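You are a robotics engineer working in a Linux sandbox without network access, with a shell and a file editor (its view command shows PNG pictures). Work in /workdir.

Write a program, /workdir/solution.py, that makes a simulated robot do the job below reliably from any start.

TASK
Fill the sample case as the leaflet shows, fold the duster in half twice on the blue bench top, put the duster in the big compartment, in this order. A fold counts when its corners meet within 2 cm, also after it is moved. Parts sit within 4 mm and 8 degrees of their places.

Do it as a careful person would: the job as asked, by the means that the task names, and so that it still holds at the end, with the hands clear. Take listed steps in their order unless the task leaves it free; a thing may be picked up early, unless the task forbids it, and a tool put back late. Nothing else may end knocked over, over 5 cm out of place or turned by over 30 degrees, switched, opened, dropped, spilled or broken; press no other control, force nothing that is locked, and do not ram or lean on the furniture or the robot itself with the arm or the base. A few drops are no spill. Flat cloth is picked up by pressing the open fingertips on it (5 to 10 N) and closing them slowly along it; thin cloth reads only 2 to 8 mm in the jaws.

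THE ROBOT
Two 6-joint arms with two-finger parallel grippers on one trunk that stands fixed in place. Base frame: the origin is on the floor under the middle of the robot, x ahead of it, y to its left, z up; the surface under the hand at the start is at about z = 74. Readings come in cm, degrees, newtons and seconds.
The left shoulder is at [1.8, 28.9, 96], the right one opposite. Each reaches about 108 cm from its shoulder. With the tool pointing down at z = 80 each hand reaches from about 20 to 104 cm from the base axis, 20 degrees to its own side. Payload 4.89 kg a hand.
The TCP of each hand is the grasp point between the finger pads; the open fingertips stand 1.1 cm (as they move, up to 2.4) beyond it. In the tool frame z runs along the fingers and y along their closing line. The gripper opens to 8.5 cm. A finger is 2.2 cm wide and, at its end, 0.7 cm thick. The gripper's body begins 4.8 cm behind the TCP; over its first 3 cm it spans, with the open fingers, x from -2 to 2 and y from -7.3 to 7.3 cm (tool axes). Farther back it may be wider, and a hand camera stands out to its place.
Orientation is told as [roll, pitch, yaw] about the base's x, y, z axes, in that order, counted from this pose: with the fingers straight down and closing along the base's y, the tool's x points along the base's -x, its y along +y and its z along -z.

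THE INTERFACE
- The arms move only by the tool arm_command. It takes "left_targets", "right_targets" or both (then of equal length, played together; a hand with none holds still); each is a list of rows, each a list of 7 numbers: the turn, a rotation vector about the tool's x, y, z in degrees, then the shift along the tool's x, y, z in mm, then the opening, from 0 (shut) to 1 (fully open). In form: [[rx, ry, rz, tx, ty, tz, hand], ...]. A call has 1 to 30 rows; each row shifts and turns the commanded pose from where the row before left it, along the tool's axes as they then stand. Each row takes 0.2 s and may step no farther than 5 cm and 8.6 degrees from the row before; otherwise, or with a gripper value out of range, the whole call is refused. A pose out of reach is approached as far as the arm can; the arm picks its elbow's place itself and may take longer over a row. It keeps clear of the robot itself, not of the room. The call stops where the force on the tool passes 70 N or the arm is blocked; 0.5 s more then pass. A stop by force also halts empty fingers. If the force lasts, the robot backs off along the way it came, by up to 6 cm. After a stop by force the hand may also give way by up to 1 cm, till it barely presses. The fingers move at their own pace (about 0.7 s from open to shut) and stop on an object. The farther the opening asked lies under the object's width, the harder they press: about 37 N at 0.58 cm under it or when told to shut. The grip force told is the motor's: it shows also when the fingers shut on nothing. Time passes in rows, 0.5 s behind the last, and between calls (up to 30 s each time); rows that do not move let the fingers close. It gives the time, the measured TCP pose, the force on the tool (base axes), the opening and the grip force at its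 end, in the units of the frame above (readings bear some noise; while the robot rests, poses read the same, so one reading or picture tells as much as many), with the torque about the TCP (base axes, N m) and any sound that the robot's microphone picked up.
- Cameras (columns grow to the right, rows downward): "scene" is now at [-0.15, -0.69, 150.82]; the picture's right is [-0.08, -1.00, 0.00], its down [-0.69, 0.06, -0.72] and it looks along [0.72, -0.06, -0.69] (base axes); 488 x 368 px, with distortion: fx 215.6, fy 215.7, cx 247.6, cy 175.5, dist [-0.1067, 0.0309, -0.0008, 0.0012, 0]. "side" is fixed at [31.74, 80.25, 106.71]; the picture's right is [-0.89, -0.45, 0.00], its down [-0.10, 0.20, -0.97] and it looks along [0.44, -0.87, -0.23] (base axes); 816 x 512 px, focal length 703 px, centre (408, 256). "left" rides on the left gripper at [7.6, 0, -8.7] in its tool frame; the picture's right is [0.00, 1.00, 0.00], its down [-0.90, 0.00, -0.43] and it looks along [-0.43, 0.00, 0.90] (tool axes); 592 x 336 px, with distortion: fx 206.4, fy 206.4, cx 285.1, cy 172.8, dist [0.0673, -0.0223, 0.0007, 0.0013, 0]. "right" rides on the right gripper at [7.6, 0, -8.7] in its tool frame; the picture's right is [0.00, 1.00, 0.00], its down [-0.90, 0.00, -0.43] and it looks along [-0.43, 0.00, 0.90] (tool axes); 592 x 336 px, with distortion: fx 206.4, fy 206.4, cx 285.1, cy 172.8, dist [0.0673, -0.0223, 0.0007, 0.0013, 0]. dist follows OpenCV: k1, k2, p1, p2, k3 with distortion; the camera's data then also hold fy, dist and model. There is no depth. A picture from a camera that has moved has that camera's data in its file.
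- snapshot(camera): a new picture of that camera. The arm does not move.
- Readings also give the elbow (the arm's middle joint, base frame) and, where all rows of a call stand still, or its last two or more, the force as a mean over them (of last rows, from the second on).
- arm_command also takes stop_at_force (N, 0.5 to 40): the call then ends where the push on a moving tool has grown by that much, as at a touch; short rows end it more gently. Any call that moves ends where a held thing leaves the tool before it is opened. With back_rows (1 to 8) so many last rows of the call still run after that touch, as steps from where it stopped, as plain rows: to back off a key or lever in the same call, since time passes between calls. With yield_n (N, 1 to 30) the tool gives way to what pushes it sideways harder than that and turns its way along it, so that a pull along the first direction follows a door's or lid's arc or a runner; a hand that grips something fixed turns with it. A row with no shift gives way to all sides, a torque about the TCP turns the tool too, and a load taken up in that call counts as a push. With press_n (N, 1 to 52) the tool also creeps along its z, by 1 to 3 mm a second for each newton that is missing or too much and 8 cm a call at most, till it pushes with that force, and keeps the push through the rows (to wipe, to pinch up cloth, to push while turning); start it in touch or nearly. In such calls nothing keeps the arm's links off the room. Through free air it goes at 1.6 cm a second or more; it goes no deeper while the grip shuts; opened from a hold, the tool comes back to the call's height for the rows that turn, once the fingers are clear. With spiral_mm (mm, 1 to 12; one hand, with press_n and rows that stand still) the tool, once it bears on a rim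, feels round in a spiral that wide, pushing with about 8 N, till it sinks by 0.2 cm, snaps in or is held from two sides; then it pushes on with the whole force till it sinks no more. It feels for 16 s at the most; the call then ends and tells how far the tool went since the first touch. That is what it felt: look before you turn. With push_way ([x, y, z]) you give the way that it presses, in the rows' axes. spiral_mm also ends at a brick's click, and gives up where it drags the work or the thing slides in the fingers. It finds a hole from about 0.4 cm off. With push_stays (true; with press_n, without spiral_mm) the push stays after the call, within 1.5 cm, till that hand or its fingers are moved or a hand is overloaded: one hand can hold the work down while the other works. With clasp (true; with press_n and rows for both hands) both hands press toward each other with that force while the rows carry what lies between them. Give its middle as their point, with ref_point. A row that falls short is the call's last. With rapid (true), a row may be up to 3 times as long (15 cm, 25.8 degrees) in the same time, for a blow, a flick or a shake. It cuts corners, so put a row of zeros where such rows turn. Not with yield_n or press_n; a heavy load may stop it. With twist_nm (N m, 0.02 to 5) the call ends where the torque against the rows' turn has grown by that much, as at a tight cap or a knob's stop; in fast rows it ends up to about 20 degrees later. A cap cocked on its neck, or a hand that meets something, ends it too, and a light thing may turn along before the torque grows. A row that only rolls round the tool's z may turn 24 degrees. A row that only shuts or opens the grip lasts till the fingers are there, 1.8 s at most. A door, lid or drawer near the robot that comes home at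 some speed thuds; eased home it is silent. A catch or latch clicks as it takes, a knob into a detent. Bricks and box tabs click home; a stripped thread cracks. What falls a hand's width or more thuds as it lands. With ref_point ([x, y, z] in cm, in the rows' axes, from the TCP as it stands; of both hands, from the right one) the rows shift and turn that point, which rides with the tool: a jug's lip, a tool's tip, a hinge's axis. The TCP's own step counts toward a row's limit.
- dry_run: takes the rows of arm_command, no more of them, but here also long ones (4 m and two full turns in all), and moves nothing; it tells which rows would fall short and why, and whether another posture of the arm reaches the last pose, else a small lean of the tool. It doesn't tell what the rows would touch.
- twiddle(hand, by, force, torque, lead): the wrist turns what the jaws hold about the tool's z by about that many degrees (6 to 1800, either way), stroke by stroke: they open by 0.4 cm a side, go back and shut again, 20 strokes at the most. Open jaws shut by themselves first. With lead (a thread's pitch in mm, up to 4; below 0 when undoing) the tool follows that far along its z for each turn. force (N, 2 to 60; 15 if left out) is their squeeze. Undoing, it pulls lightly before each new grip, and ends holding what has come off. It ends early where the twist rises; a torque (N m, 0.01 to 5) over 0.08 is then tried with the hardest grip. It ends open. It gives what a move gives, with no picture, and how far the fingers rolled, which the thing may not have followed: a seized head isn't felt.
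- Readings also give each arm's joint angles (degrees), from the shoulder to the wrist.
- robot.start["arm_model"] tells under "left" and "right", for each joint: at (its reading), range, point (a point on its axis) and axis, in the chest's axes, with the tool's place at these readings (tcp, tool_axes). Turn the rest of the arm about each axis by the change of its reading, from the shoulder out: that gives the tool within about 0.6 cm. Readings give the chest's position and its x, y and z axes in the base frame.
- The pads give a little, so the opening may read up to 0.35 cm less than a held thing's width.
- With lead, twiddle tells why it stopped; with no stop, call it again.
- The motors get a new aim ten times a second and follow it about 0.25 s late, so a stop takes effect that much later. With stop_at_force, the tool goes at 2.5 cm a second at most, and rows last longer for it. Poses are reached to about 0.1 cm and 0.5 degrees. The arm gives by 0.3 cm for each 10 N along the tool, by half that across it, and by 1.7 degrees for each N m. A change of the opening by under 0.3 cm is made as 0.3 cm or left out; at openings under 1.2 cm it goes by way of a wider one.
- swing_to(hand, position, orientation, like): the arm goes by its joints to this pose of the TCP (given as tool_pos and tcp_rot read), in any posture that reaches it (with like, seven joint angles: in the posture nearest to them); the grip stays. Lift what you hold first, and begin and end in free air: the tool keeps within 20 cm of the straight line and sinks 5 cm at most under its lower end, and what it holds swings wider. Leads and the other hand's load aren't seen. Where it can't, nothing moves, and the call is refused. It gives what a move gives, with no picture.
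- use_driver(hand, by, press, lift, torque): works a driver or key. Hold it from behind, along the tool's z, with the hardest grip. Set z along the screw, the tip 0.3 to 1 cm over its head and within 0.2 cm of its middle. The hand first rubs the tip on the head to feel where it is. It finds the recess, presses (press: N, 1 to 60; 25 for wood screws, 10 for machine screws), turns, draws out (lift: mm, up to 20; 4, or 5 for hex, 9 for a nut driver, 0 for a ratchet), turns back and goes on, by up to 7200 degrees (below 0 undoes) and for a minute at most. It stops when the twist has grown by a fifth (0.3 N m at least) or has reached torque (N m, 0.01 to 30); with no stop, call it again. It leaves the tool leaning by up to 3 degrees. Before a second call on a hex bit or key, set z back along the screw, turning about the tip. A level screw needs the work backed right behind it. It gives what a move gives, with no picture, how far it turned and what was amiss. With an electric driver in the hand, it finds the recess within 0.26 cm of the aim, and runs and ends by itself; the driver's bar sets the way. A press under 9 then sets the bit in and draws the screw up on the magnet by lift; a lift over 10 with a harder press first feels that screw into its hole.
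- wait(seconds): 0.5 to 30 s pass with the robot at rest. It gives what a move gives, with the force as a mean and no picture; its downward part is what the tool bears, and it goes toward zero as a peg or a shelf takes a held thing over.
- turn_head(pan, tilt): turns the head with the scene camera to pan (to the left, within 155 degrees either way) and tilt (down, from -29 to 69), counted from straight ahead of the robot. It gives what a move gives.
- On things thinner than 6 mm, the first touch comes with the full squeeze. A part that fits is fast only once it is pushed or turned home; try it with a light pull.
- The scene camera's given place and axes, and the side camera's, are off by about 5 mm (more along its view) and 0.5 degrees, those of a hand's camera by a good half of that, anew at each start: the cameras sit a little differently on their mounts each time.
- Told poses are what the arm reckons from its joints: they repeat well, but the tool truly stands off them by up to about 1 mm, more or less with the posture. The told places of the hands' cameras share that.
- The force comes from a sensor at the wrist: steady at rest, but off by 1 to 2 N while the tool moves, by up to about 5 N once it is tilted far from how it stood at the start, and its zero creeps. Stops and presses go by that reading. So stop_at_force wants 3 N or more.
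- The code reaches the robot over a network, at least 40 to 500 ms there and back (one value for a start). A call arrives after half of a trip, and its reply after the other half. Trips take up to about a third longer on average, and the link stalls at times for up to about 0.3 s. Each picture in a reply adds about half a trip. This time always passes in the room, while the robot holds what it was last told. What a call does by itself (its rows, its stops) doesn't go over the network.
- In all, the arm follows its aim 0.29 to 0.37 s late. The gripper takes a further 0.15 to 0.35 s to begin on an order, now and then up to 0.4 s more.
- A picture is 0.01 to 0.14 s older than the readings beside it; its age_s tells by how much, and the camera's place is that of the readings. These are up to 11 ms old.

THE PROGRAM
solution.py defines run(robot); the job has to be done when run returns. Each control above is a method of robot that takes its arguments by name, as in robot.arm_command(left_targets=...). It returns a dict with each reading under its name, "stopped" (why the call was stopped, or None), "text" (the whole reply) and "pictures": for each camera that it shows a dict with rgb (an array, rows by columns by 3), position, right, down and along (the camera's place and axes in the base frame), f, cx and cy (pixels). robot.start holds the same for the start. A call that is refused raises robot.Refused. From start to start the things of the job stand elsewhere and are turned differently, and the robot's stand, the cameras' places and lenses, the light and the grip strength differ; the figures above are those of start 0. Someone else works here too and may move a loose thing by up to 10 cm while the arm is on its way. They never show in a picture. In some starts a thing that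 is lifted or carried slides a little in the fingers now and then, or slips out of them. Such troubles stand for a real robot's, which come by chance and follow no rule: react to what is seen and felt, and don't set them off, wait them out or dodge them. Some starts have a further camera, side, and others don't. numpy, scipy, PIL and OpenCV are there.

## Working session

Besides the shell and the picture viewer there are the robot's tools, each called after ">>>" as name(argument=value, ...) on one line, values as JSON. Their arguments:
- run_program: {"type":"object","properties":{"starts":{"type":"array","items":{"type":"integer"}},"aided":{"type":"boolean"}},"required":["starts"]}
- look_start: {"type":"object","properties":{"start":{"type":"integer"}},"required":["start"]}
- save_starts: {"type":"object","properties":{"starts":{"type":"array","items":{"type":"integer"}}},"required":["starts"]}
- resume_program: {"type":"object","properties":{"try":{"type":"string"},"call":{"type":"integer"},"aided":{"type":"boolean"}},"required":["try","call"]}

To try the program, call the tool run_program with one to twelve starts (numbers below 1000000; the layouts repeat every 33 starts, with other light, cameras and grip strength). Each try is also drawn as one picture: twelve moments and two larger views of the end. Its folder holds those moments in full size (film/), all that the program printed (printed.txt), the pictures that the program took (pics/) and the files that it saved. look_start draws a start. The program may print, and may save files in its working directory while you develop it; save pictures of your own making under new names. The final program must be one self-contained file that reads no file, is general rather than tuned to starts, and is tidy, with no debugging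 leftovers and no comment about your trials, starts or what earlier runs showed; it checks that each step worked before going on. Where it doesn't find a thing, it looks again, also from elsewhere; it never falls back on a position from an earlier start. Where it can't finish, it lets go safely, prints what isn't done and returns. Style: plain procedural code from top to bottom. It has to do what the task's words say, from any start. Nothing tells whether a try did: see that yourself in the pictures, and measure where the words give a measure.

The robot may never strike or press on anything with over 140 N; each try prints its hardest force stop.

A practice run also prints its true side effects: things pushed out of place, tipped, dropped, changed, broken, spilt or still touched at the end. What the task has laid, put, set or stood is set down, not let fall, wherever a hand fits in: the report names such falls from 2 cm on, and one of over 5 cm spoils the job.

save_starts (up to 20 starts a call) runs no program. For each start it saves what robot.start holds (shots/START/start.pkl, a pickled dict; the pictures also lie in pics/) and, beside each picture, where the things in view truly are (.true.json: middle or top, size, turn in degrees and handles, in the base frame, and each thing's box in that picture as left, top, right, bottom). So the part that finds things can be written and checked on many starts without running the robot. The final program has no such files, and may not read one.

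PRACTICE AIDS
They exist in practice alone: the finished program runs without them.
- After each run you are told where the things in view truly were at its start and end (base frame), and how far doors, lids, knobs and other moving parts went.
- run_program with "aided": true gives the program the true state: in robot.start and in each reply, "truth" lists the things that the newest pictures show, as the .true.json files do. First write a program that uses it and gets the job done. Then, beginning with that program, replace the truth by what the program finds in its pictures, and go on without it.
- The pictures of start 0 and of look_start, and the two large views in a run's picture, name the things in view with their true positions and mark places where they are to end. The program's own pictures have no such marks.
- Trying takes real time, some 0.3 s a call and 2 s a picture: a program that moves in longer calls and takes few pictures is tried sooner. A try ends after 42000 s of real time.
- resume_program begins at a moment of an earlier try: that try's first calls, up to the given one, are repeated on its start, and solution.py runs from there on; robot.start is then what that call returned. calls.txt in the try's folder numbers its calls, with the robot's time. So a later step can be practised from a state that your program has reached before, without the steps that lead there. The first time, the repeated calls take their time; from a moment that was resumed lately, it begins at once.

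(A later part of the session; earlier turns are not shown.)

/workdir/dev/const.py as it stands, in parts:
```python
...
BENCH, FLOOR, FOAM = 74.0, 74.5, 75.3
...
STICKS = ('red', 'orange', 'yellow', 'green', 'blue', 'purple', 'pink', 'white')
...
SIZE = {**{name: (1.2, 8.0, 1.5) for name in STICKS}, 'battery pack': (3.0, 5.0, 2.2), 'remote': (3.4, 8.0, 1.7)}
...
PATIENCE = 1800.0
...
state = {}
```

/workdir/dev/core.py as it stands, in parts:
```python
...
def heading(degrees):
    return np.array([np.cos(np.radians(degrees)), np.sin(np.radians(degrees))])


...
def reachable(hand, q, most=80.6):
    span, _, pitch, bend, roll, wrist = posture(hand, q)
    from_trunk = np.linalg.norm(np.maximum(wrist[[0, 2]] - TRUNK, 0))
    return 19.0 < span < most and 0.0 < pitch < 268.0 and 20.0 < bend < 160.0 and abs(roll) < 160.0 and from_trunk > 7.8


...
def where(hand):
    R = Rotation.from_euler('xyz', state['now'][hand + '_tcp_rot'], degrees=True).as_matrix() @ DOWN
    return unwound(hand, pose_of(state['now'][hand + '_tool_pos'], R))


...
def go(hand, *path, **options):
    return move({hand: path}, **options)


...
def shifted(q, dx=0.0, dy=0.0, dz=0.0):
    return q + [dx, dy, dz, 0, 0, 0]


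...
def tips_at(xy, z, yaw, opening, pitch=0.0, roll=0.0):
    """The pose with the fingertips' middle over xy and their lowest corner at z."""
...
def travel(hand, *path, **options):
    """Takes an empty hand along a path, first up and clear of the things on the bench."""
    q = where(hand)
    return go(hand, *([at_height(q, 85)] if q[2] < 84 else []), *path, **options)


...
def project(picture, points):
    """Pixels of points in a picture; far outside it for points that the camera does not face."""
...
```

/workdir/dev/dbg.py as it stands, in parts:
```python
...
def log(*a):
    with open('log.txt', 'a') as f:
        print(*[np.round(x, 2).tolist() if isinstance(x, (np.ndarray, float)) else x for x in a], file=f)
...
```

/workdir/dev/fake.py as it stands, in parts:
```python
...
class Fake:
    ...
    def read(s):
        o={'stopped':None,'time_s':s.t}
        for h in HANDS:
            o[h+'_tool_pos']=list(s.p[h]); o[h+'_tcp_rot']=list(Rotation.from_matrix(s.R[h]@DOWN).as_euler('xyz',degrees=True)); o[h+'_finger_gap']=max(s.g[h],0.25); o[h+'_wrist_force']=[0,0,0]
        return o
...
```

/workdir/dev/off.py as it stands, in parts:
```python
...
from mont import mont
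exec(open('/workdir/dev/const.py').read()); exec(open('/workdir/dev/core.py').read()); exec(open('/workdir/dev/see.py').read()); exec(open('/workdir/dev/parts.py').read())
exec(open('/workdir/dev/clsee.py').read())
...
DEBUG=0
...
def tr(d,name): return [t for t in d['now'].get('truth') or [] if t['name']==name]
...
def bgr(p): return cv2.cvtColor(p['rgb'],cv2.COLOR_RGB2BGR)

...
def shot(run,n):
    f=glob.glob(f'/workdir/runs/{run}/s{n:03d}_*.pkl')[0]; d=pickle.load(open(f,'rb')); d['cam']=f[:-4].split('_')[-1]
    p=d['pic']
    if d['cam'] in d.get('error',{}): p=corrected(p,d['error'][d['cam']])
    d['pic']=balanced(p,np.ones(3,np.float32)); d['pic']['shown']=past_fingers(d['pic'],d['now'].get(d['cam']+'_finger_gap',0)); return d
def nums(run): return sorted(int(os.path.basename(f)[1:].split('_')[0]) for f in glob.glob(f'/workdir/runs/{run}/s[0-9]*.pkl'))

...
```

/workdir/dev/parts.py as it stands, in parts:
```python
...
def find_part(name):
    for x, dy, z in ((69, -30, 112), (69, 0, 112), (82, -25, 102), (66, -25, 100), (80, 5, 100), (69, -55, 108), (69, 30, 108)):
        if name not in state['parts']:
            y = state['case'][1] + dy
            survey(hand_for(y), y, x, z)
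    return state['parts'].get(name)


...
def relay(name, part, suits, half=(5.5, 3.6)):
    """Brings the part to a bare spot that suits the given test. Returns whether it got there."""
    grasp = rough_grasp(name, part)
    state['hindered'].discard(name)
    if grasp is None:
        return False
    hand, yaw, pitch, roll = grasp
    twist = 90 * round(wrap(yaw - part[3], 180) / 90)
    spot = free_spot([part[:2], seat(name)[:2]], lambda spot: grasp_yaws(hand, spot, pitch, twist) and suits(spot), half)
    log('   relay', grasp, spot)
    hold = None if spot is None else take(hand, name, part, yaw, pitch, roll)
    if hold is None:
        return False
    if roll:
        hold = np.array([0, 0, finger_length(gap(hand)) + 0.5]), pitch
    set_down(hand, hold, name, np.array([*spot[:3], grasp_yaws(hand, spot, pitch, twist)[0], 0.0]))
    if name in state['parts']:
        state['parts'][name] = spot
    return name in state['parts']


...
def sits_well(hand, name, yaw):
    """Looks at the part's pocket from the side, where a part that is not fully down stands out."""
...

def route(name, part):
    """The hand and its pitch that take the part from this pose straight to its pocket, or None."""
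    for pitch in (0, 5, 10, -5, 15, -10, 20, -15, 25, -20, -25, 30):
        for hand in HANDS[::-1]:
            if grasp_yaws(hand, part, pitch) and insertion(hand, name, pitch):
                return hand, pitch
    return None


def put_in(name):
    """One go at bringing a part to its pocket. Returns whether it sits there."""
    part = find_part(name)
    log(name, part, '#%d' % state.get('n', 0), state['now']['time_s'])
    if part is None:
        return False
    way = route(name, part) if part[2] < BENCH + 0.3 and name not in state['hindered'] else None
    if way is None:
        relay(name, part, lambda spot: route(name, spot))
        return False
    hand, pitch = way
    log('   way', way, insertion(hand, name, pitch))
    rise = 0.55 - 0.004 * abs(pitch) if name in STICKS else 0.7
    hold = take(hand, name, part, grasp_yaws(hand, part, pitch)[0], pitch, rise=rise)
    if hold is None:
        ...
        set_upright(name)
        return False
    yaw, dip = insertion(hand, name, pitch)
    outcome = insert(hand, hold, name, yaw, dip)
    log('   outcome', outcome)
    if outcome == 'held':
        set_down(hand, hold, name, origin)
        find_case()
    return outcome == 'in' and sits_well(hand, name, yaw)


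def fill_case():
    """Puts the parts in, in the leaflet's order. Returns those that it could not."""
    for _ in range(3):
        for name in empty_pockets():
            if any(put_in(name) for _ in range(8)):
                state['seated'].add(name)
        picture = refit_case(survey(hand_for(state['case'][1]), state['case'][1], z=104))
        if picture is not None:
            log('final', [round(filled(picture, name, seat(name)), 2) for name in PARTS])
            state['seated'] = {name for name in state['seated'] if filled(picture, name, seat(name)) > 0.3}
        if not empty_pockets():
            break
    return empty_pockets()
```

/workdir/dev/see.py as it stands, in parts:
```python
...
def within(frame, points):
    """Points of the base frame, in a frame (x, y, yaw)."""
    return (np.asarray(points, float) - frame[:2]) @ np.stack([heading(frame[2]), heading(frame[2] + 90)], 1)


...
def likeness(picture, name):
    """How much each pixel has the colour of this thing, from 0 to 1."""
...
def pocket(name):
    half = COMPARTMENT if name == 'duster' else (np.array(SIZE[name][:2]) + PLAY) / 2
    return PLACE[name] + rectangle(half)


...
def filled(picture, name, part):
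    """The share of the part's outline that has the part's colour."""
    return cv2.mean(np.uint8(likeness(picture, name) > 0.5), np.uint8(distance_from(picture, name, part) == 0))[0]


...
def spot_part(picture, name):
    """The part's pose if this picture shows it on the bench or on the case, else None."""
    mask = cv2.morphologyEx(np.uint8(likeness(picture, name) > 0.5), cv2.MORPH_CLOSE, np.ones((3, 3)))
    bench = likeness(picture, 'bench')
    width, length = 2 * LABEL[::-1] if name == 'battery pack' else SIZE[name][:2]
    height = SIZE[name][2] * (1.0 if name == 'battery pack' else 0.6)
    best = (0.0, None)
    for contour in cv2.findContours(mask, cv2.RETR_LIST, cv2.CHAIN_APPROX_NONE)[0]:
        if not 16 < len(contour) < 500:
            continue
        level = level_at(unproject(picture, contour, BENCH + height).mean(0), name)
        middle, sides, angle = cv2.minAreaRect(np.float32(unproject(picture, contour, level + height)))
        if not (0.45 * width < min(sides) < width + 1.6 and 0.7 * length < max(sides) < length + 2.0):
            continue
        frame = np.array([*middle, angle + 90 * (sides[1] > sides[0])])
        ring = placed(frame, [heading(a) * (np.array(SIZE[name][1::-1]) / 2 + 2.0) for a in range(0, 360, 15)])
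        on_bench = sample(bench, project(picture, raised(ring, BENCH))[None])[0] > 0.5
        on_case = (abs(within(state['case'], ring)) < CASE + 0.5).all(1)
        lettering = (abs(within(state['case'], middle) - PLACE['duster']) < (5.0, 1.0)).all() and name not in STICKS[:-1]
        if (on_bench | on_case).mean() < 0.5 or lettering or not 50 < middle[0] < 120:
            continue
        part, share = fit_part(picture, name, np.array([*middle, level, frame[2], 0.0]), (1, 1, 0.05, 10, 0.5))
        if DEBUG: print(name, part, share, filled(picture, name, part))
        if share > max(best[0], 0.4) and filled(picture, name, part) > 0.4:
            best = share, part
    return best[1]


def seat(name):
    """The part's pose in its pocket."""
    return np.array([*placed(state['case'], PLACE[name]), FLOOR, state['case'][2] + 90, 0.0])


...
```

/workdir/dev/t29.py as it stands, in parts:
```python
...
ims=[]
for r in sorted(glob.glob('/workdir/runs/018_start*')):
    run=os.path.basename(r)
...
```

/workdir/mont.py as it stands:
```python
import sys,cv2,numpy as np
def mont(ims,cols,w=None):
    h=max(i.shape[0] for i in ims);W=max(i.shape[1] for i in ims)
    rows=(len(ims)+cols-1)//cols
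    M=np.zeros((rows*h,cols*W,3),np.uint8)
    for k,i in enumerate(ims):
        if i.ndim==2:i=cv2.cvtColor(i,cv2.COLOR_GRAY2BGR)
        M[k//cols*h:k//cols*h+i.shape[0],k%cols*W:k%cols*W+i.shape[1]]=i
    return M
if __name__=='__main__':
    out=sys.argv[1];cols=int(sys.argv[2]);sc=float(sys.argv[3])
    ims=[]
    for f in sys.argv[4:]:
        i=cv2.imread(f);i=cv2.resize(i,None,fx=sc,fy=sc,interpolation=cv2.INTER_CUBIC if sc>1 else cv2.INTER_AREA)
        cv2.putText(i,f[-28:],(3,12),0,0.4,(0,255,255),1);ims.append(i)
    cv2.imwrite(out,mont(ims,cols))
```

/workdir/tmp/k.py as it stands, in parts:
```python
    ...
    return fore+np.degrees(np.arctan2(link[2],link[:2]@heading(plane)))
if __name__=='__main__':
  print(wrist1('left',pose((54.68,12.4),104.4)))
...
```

```bash
cd /workdir && cat > dev/t30.py <<'E'
exec(open('/workdir/dev/off.py').read())
run='018_start63'; ims=[]
for n in nums(run):
    if 196<n<252:
        d=shot(run,n); t=tr(d,'battery pack')
        print(n,d['cam'],t and {k:v for k,v in t[0].items() if k not in('box','name')})
        if n<212:
            state['case']=d['case']; uv=project(d['pic'],seat('battery pack')[:3]+(0,0,1)).astype(int)
            im=cv2.copyMakeBorder(bgr(d['pic']),60,60,60,60,0)[uv[1]:uv[1]+120,uv[0]:uv[0]+120]
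            if im.size: ims.append(cv2.resize(im,None,fx=3.5,fy=3.5,interpolation=cv2.INTER_CUBIC))
cv2.imwrite('/workdir/tmp/a.png',mont(ims,4))
E
python3 dev/t30.py; grep -h depth runs/018_start*/log.txt | grep -v tail | awk '{print $2}' | sort -n | head -20 | tr '\n' ' '
```

```text
200 right {'centre': [86.7, -7.1, 78.6], 'size': [3.0, 5.0, 2.2], 'yaw': 178.0, 'tilt': 0, 'foot_top_z': [77.5, 79.7]}
209 right {'centre': [86.6, -9.2, 75.9], 'size': [3.0, 5.0, 2.2], 'yaw': 178.0, 'tilt': 8, 'foot_top_z': [74.5, 77.4]}
211 right {'centre': [86.6, -9.2, 75.9], 'size': [3.0, 5.0, 2.2], 'yaw': 178.0, 'tilt': 8, 'foot_top_z': [74.5, 77.4]}
213 right {'centre': [86.6, -9.2, 75.9], 'size': [3.0, 5.0, 2.2], 'yaw': 178.0, 'tilt': 8, 'foot_top_z': [74.5, 77.4]}
215 right {'centre': [86.6, -9.2, 75.9], 'size': [3.0, 5.0, 2.2], 'yaw': 178.0, 'tilt': 8, 'foot_top_z': [74.5, 77.4]}
217 right {'centre': [86.6, -9.2, 75.9], 'size': [3.0, 5.0, 2.2], 'yaw': 178.0, 'tilt': 8, 'foot_top_z': [74.5, 77.4]}
219 right {'centre': [86.6, -9.2, 75.9], 'size': [3.0, 5.0, 2.2], 'yaw': 178.0, 'tilt': 8, 'foot_top_z': [74.5, 77.4]}
221 right {'centre': [86.6, -9.2, 75.9], 'size': [3.0, 5.0, 2.2], 'yaw': 178.0, 'tilt': 8, 'foot_top_z': [74.5, 77.4]}
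223 right {'centre': [86.6, -9.2, 75.9], 'size': [3.0, 5.0, 2.2], 'yaw': 178.0, 'tilt': 8, 'foot_top_z': [74.5, 77.4]}
226 left {'centre': [86.6, -9.2, 75.9], 'size': [3.0, 5.0, 2.2], 'yaw': 178.0, 'tilt': 8, 'foot_top_z': [74.5, 77.4]}
229 right {'centre': [86.6, -9.2, 75.9], 'size': [3.0, 5.0, 2.2], 'yaw': 178.0, 'tilt': 8, 'foot_top_z': [74.5, 77.4]}
237 right {'centre': [86.6, -9.2, 75.9], 'size': [3.0, 5.0, 2.2], 'yaw': 178.0, 'tilt': 8, 'foot_top_z': [74.5, 77.4]}
246 right {'centre': [86.6, -9.3, 75.6], 'size': [3.0, 5.0, 2.2], 'yaw': 178.0, 'tilt': 0, 'foot_top_z': [74.5, 76.7]}
248 right {'centre': [86.6, -9.3, 75.6], 'size': [3.0, 5.0, 2.2], 'yaw': 178.0, 'tilt': 0, 'foot_top_z': [74.5, 76.7]}
250 right {'centre': [86.6, -9.3, 75.6], 'size': [3.0, 5.0, 2.2], 'yaw': 178.0, 'tilt': 0, 'foot_top_z': [74.5, 76.7]}
0.26 0.33 0.39 0.41 0.41 0.42 0.43 0.44 0.44 0.45 0.47 0.47 0.47 0.48 0.48 0.48 0.49 0.5 0.5 0.5 
```

View /workdir/tmp/a.png

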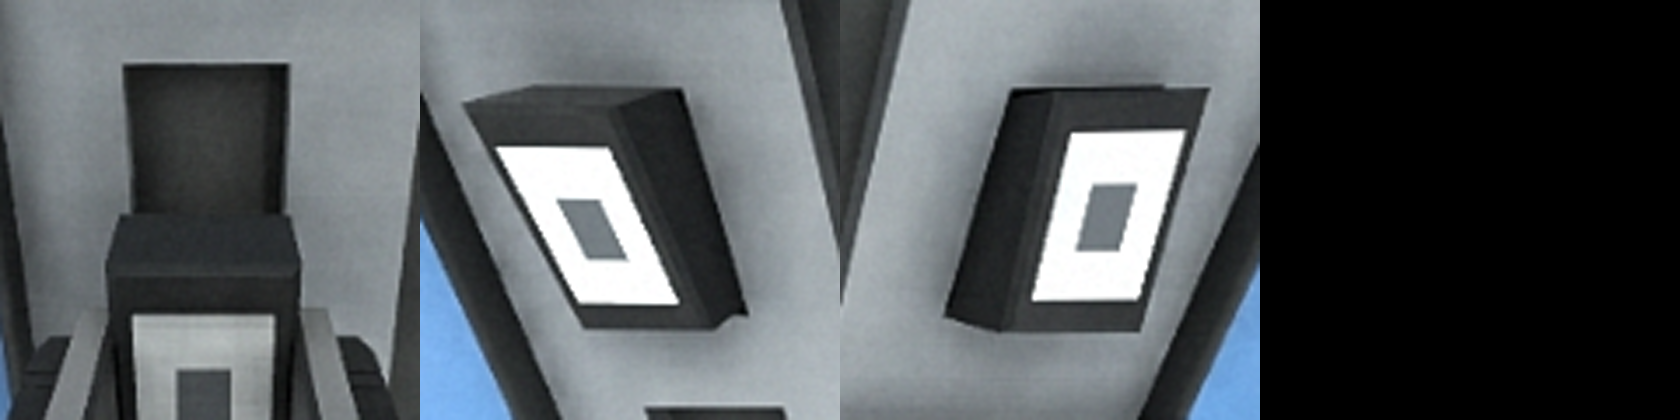

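```bash
cd /workdir && cp dev/cloth.py dev/cloth_v5.py && cp dev/parts.py dev/parts_v5.py && cp dev/see.py dev/see_v5.py && python3 - <<'E'
import re
p='dev/see.py'; s=open(p).read()
s=s.replace("""    mask = cv2.morphologyEx(np.uint8(likeness(picture, name) > 0.5), cv2.MORPH_CLOSE, np.ones((3, 3)))
    bench""","""    masks = [cv2.morphologyEx(np.uint8(likeness(picture, tone) > 0.5), cv2.MORPH_CLOSE, np.ones((3, 3)))
             for tone in ((name, 'white') if name == 'battery pack' else (name,))]
    bench""")
s=s.replace("""    for contour in cv2.findContours(mask, cv2.RETR_LIST, cv2.CHAIN_APPROX_NONE)[0]:
        if not 16""","""    for contour in [contour for mask in masks for contour in cv2.findContours(mask, cv2.RETR_LIST, cv2.CHAIN_APPROX_NONE)[0]]:
        if not 16""")
s=s.replace("""or lettering or not 50 < middle[0] < 120:""","""or lettering or not (50 < middle[0] < 112 and abs(middle[1]) < 90):""")
open(p,'w').write(s)
E
cat > dev/t30.py <<'E'
exec(open('/workdir/dev/off.py').read())
run='018_start63'; DEBUG=1
for n in nums(run):
    if 208<n<252:
        d=shot(run,n); state['case']=d['case']
        print(n,d['cam'],d['pic']['position'],spot_part(d['pic'],'battery pack'))
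E
python3 dev/t30.py
```

```text
battery pack [86.06 -9.14 75.28 94.92 -0.03] 0.6875 0.7373029772329247
209 right [ 73.33 -12.    93.09] [86.06 -9.14 75.28 94.92 -0.03]
battery pack [ 75.94 -23.44  74.   100.02  -0.03] 0.37037037037037035 0.4188191881918819
battery pack [ 58.21  -7.2   74.   134.45   0.03] 0.34375 0.26889714993804215
battery pack [ 77.19 -23.44  74.    86.95  -0.01] 0.4444444444444444 0.4246823956442831
battery pack [86.12 -8.96 75.28 92.24 -0.01] 0.78125 0.8704836020011117
211 right [73.96 -5.56 93.08] [86.12 -8.96 75.28 92.24 -0.01]
battery pack [86.15 -9.27 75.3  93.35 -0.02] 0.8461538461538461 0.8402777777777777
213 right [ 60.5  -28.77 119.62] [86.15 -9.27 75.3  93.35 -0.02]
battery pack [86.13 -8.8  75.3  91.8   0.  ] 0.8571428571428571 0.9096774193548387
215 right [ 60.68   0.96 119.52] [86.13 -8.8  75.3  91.8   0.  ]
battery pack [86.34 -9.29 75.3  90.88 -0.05] 1.0 0.8193146417445483
217 right [ 73.37 -23.35 109.44] [86.34 -9.29 75.3  90.88 -0.05]
219 right [ 57.54 -23.82 107.64] None
battery pack [86.33 -8.69 75.3  90.19 -0.04] 1.0 0.925
221 right [ 71.52   5.86 107.88] [86.33 -8.69 75.3  90.19 -0.04]
battery pack [86.16 -9.34 75.3  90.03 -0.  ] 0.47058823529411764 0.8042328042328042
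battery pack [ 74.2   -6.94  74.5  182.94  -0.  ] 0.5 0.5865724381625441
battery pack [ 70.03  -6.61  74.5  176.47   0.01] 0.5 0.5791139240506329
223 right [ 60.51 -53.04 115.38] [ 74.2   -6.94  74.5  182.94  -0.  ]
battery pack [108.7   78.1   74.     5.15  -0.03] 0.5454545454545454 0.422680412371134
battery pack [86.18 -8.13 75.3  92.42 -0.07] 0.8125 0.9825581395348837
226 left [ 60.02  31.67 115.75] [86.18 -8.13 75.3  92.42 -0.07]
battery pack [85.98 -9.94 75.3  95.11 -0.05] 0.6666666666666666 0.7441540577716644
battery pack [ 74.61  -7.21  74.5  178.28  -0.02] 0.4375 0.4510739856801909
229 right [ 69.69 -22.74  92.23] [85.98 -9.94 75.3  95.11 -0.05]
battery pack [ 86.71  -3.3   75.3  177.67   0.  ] 0.0 0.1746082507195395
237 right [86.37 -7.36 87.71] None
246 right [73.65 -2.66 93.12] None
battery pack [86.41 -9.19 74.5  88.86 -0.01] 0.875 0.8670212765957447
248 right [ 60.73   1.15 111.78] [86.41 -9.19 74.5  88.86 -0.01]
battery pack [85.86 -8.96 75.3  87.65  0.  ] 1.0 0.8549222797927462
250 right [ 60.73   1.04 111.67] [85.86 -8.96 75.3  87.65  0.  ]
```

```bash
cd /workdir && cat > dev/t31.py <<'E'
exec(open('/workdir/dev/off.py').read())
import io,contextlib
from multiprocessing import Pool
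DEBUG=1
def one(r):
    run=os.path.basename(r); out=[]
    for n in nums(run):
        if n>260: break
        d=shot(run,n)
        if d['cam']=='scene' or d['case'] is None: continue
        t=tr(d,'battery pack')
        state['case']=d['case']; b=io.StringIO()
        with contextlib.redirect_stdout(b): spot_part(d['pic'],'battery pack')
        for l in b.getvalue().splitlines():
            v=[float(x) for x in l.replace('battery pack','').replace('[',' ').replace(']',' ').split()]
            good=bool(t) and np.linalg.norm(np.array(t[0]['centre'][:2])-v[:2])<2
            out.append((good,v[5],v[6],d['pic']['position'][2],v[2]))
    return out
if __name__=='__main__':
    R=np.array(sum(Pool(6).map(one,sorted(glob.glob('/workdir/runs/018_start*'))),[]))
    for g in (1,0):
        A=R[(R[:,0]==g)&(R[:,1]>0.4)&(R[:,2]>0.4)]
        print(g,len(A),'share',np.percentile(A[:,1],[0,2,10,50,90,100]),'filled',np.percentile(A[:,2],[0,2,10,50,90,100]))
        for a,b in ((0.4,0.6),(0.55,0.4),(0.55,0.6),(0.6,0.6),(0.5,0.65)): print('  ',a,b,((A[:,1]>a)&(A[:,2]>b)).sum())
E
nproc; timeout 550 python3 dev/t31.py
```

```text
2
1 339 share [0.42 0.47 0.72 1.   1.   1.  ] filled [0.43 0.74 0.86 0.95 0.99 1.  ]
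   0.4 0.6 336
   0.55 0.4 324
   0.55 0.6 324
   0.6 0.6 324
   0.5 0.65 323
0 166 share [0.41 0.41 0.42 0.5  0.72 1.  ] filled [0.4  0.41 0.43 0.64 0.91 1.  ]
   0.4 0.6 89
   0.55 0.4 49
   0.55 0.6 37
   0.6 0.6 28
   0.5 0.65 38
```

```bash
cd /workdir && python3 - <<'E'
s=open('dev/t31.py').read()
s=s.replace("out.append((good,v[5],v[6],d['pic']['position'][2],v[2]))","""out.append((good,v[5],v[6],d['pic']['position'][2],v[2]))
            if not good and v[5]>0.55 and v[6]>0.6: print(run,n,within(d['case'],v[:2]),v[2],round(v[5],2),round(v[6],2),d['pic']['position'],bool(t),flush=True)""").replace('Pool(6)','Pool(2)')
open('dev/t31.py','w').write(s)
E
timeout 570 python3 dev/t31.py
```

```text
018_start33 8 [-22.55  18.86] 74.0 0.58 0.8 [ 70.71   3.05 115.28] True
018_start33 8 [-22.54  18.87] 74.0 0.58 0.8 [ 70.71   3.05 115.28] True
018_start36 67 [-0.61  5.78] 75.31 0.77 0.69 [ 72.71 -16.85  89.2 ] True
018_start36 113 [27.86 20.01] 74.0 0.56 0.7 [ 64.95 -15.33  93.17] True
018_start33 190 [-6.09 -4.87] 74.5 0.67 0.73 [ 60.4   -7.5  119.67] True
018_start33 216 [-5.86 -5.06] 74.5 0.67 0.75 [ 60.3   -7.86 119.77] True
018_start37 57 [-33.25  -7.45] 74.0 0.62 0.78 [ 65.26 -26.26  94.02] True
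018_start34 255 [ 8.73 -8.25] 75.3 0.63 0.74 [ 91.57 -28.54  92.66] True
018_start38 15 [-29.85   3.93] 74.0 0.56 0.6 [ 67.23  -0.09 114.45] True
018_start37 236 [11.15 -8.03] 75.3 0.88 0.92 [68.43 26.23 85.04] True
018_start37 241 [ 1.15 -3.73] 74.5 0.72 0.66 [ 55.42  33.2  109.37] True
018_start44 40 [15.03  7.73] 75.29 0.85 0.7 [ 79.71 -35.27  88.75] True
018_start44 79 [30.46 30.49] 74.01 0.67 0.99 [ 61.98 -22.69  92.26] True
018_start38 207 [13.72 23.25] 74.0 0.59 0.63 [70.91 -8.54 95.22] True
018_start44 196 [11.59 -8.71] 75.3 1.0 0.93 [ 94.54 -36.59  92.41] True
018_start44 196 [11.59 -8.71] 75.3 1.0 0.93 [ 94.54 -36.59  92.41] True
018_start44 196 [15.33 14.08] 75.3 0.73 0.97 [ 94.54 -36.59  92.41] True
018_start44 207 [11.42 -9.  ] 75.29 1.0 0.91 [ 92.53 -33.3   93.04] True
018_start44 207 [11.43 -8.99] 75.3 1.0 0.91 [ 92.53 -33.3   93.04] True
018_start42 8 [30.19 10.98] 74.0 0.64 0.79 [ 70.72   2.47 115.05] True
018_start45 57 [-12.08 -31.15] 74.0 0.85 0.76 [ 65.71 -42.53  93.43] True
018_start45 57 [-12.1  -31.14] 73.99 0.85 0.76 [ 65.71 -42.53  93.43] True
018_start42 201 [13.46 13.56] 75.3 0.58 0.75 [ 88.94 -27.01  93.93] True
018_start50 27 [-21.25   3.49] 74.0 0.68 0.98 [ 66.58 -12.68  88.72] True
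018_start50 27 [-21.34   3.62] 74.01 0.62 1.0 [ 66.58 -12.68  88.72] True
018_start50 173 [-31.64 -11.8 ] 73.99 0.69 0.71 [101.85 -21.09  95.19] True
018_start50 173 [-31.63 -11.8 ] 73.99 0.69 0.71 [101.85 -21.09  95.19] True
018_start50 188 [-32.05 -10.68] 74.0 0.6 0.81 [ 71.32 -13.85  87.69] True
018_start50 208 [ 7.25 -9.84] 75.3 1.0 0.83 [ 84.69 -40.36  92.17] True
018_start50 208 [ 7.26 -9.83] 75.3 1.0 0.84 [ 84.69 -40.36  92.17] True
018_start63 152 [  7.99 -14.14] 75.31 0.7 0.82 [ 59.26 -34.16  89.52] True
018_start63 172 [ -0.01 -25.5 ] 74.0 0.55 0.73 [ 56.68 -22.8   94.27] True
018_start63 172 [ -0.54 -25.88] 73.99 0.65 0.87 [ 56.68 -22.8   94.27] True
018_start54 155 [33.    4.83] 74.0 0.62 0.89 [ 57.68 -34.57  92.5 ] True
018_start54 155 [33.    4.83] 74.0 0.62 0.88 [ 57.68 -34.57  92.5 ] True
018_start64 112 [-18.39  33.37] 74.0 0.57 0.77 [ 67.73 -39.62  94.2 ] True
018_start64 211 [-31.98  15.82] 74.0 0.75 0.64 [ 55.78 -24.21 109.47] True
1 339 share [0.42 0.47 0.72 1.   1.   1.  ] filled [0.43 0.74 0.86 0.95 0.99 1.  ]
   0.4 0.6 336
   0.55 0.4 324
   0.55 0.6 324
   0.6 0.6 324
   0.5 0.65 323
0 166 share [0.41 0.41 0.42 0.5  0.72 1.  ] filled [0.4  0.41 0.43 0.64 0.91 1.  ]
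   0.4 0.6 89
   0.55 0.4 49
   0.55 0.6 37
   0.6 0.6 28
   0.5 0.65 38
```

```bash
cd /workdir && python3 - <<'E'
p='dev/see.py'; s=open(p).read()
s=s.replace("""    best = (0.0, None)
    for contour in [""","""    least = 0.55 if name == 'battery pack' else 0.4
    best = (least, None)
    for contour in [""")
s=s.replace("if share > max(best[0], 0.4) and filled(picture, name, part) > 0.4:","if share > best[0] and filled(picture, name, part) > least:")
s=s.replace("< (5.0, 1.0)).all() and name not in STICKS[:-1]","< (5.5, 1.6)).all() and name not in STICKS[:-1]")
open(p,'w').write(s)

p='dev/parts.py'; s=open(p).read()
s=s.replace('''def route(name, part):''','''def press_home(hand, name, yaw, pitch):
    """Presses lightly with the shut fingers on both ends of a part that lies in its pocket."""
    for end in (1, -1):
        xy = seat(name)[:2] + end * heading(yaw) * (SIZE[name][1] / 2 - 1.3)
        q = tips_at(xy, FLOOR + SIZE[name][2], yaw, 0.0, pitch)
        if reachable(hand, q):
            travel(hand, shifted(q, dz=6), shifted(q, dz=1.3), opening=0.0)
            go(hand, shifted(q, dz=-0.4), step=0.3, stop_at_force=7)
            log('   pressed', where(hand)[2] - q[2], state['now'][hand + '_wrist_force'])
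            go(hand, shifted(q, dz=3), opening=3.0)


def route(name, part):''')
s=s.replace('''def put_in(name):
    """One go at bringing a part to its pocket. Returns whether it sits there."""
    part = find_part(name)
    log(name, part, '#%d' % state.get('n', 0), state['now']['time_s'])
    if part is None:
        return False
''','''def put_in(name, part):
    """One go at bringing a part to its pocket. Returns whether it sits there."""
    log(name, part, '#%d' % state.get('n', 0), state['now']['time_s'])
''')
s=s.replace('''    return outcome == 'in' and sits_well(hand, name, yaw)
''','''    if outcome != 'in':
        return False
    if sits_well(hand, name, yaw):
        return True
    press_home(hand, name, yaw, pitch)
    return sits_well(hand, name, yaw)
''')
s=s.replace('''            if any(put_in(name) for _ in range(8)):
                state['seated'].add(name)
''','''            for _ in range(8):
                part = find_part(name) if state['now']['time_s'] < PATIENCE else None
                if part is None:
                    break
                if put_in(name, part):
                    state['seated'].add(name)
                    break
''')
s=s.replace('''    if grasp is None:
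        return False
    hand, yaw, pitch, roll = grasp''','''    if grasp is None:
        state['parts'].pop(name, None)
        return False
    hand, yaw, pitch, roll = grasp''')
open(p,'w').write(s)
E
grep -n "state\['parts'\]" dev/parts.py; cat dev/m3.py
```

```text
34:                state['parts'][name] = part
54:        if name not in state['parts']:
57:    return state['parts'].get(name)
134:    state['parts'].pop(name, None)
139:        state['parts'][name] = seen
183:        state['parts'][name] = part
221:        state['parts'].pop(name, None)
233:    if name in state['parts']:
234:        state['parts'][name] = spot
235:    return name in state['parts']
246:    hand, yaw = rollers(state['parts'][name])[0]
248:        hold = take(hand, name, state['parts'][name], yaw, first)
261:        state['parts'][name] = np.array([*where(hand)[:2], BENCH, where(hand)[3], 0.0])
368:        state['parts'][name] = origin

VARIANT = {}
FIRST = 0
def shaped(outline, folds):
    frame, sides, share = boxed(outline)
    log('== box', folds, frame, sides, share)
    C = tcorners() if duster() else np.zeros((4, 3))
    if folds: log('== fit', np.array(fold_measures(outline)), np.array([np.linalg.norm((C[a] - C[b])[:2]) for a, b in ((0, 1), (2, 3), (1, 2), (3, 0), (0, 2), (1, 3))]))
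    if not folds:
        return share * np.prod(sides) > 540 and near_edge(outline) is not None
    return abs(sides - (DUSTER / folds, DUSTER / 2)).max() < 3.5

def cloth_job(folds):
    tries = 0
    for attempt in range(30):
        put_down()
        outline = find_duster()
        log('== attempt', attempt, folds)
        if outline is None: return
        if tries > 1 or not shaped(outline, folds):
            folds = tries = 0
            log('== spread', spread(outline))
        elif folds < 2:
            ok = fold(folds); log('== fold', folds, ok)
            folds, tries = (folds + 1, 0) if ok else (folds, tries + 1)
        else:
            ok = stow(); log('== stow', ok); tries += 1
            if ok:
                put_down()
                shaped(cloth_view(hand_for(state['case'][1] + 8), placed(state['case'], PLACE['duster']), 34), 2)
                return

def run(robot):
    init(robot)
    t0 = robot.start['time_s']
    LIMIT[:] = (t0 + 200, 3000) if t0 > 100 else (520, 5400)
    state['side'] = 'left'
    s = int(os.getcwd().split('start')[-1])
    try:
        if t0 > 100:
            import glob
            fs = sorted(glob.glob('/workdir/runs/*_start%d/s0[012]?_scene.pkl' % s))
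            d = pickle.load(open([f for f in fs if os.path.dirname(f) == os.path.dirname(fs[-1])][1], 'rb'))
            state.update(error=d['error'], front=d['front'], case=d['case'])
            state['outer'] = state['side'] = 'left' if lane('left', 0) < -lane('right', 4) else 'right'
            state['floor'] = cv2.dilate(np.maximum(yellow_map(balanced(corrected(d['pic'], d['error']['scene']), np.ones(3, np.float32)))[0], 0), np.ones((5, 41)))
            state['floor'][int((state['front'] - 41) / CELL):] = 0
        else:
            find_case()
            for hand in HANDS:
                calibrate(hand)
            measure_bench()
        log('zone', state['outer'], lane(state['outer'], 0), state['front'], [t['top'] for t in truth('blue bench top')], VARIANT)
        cloth_job(FIRST if t0 > 100 else 0)
    except OutOfTime:
        log('out of time')
```

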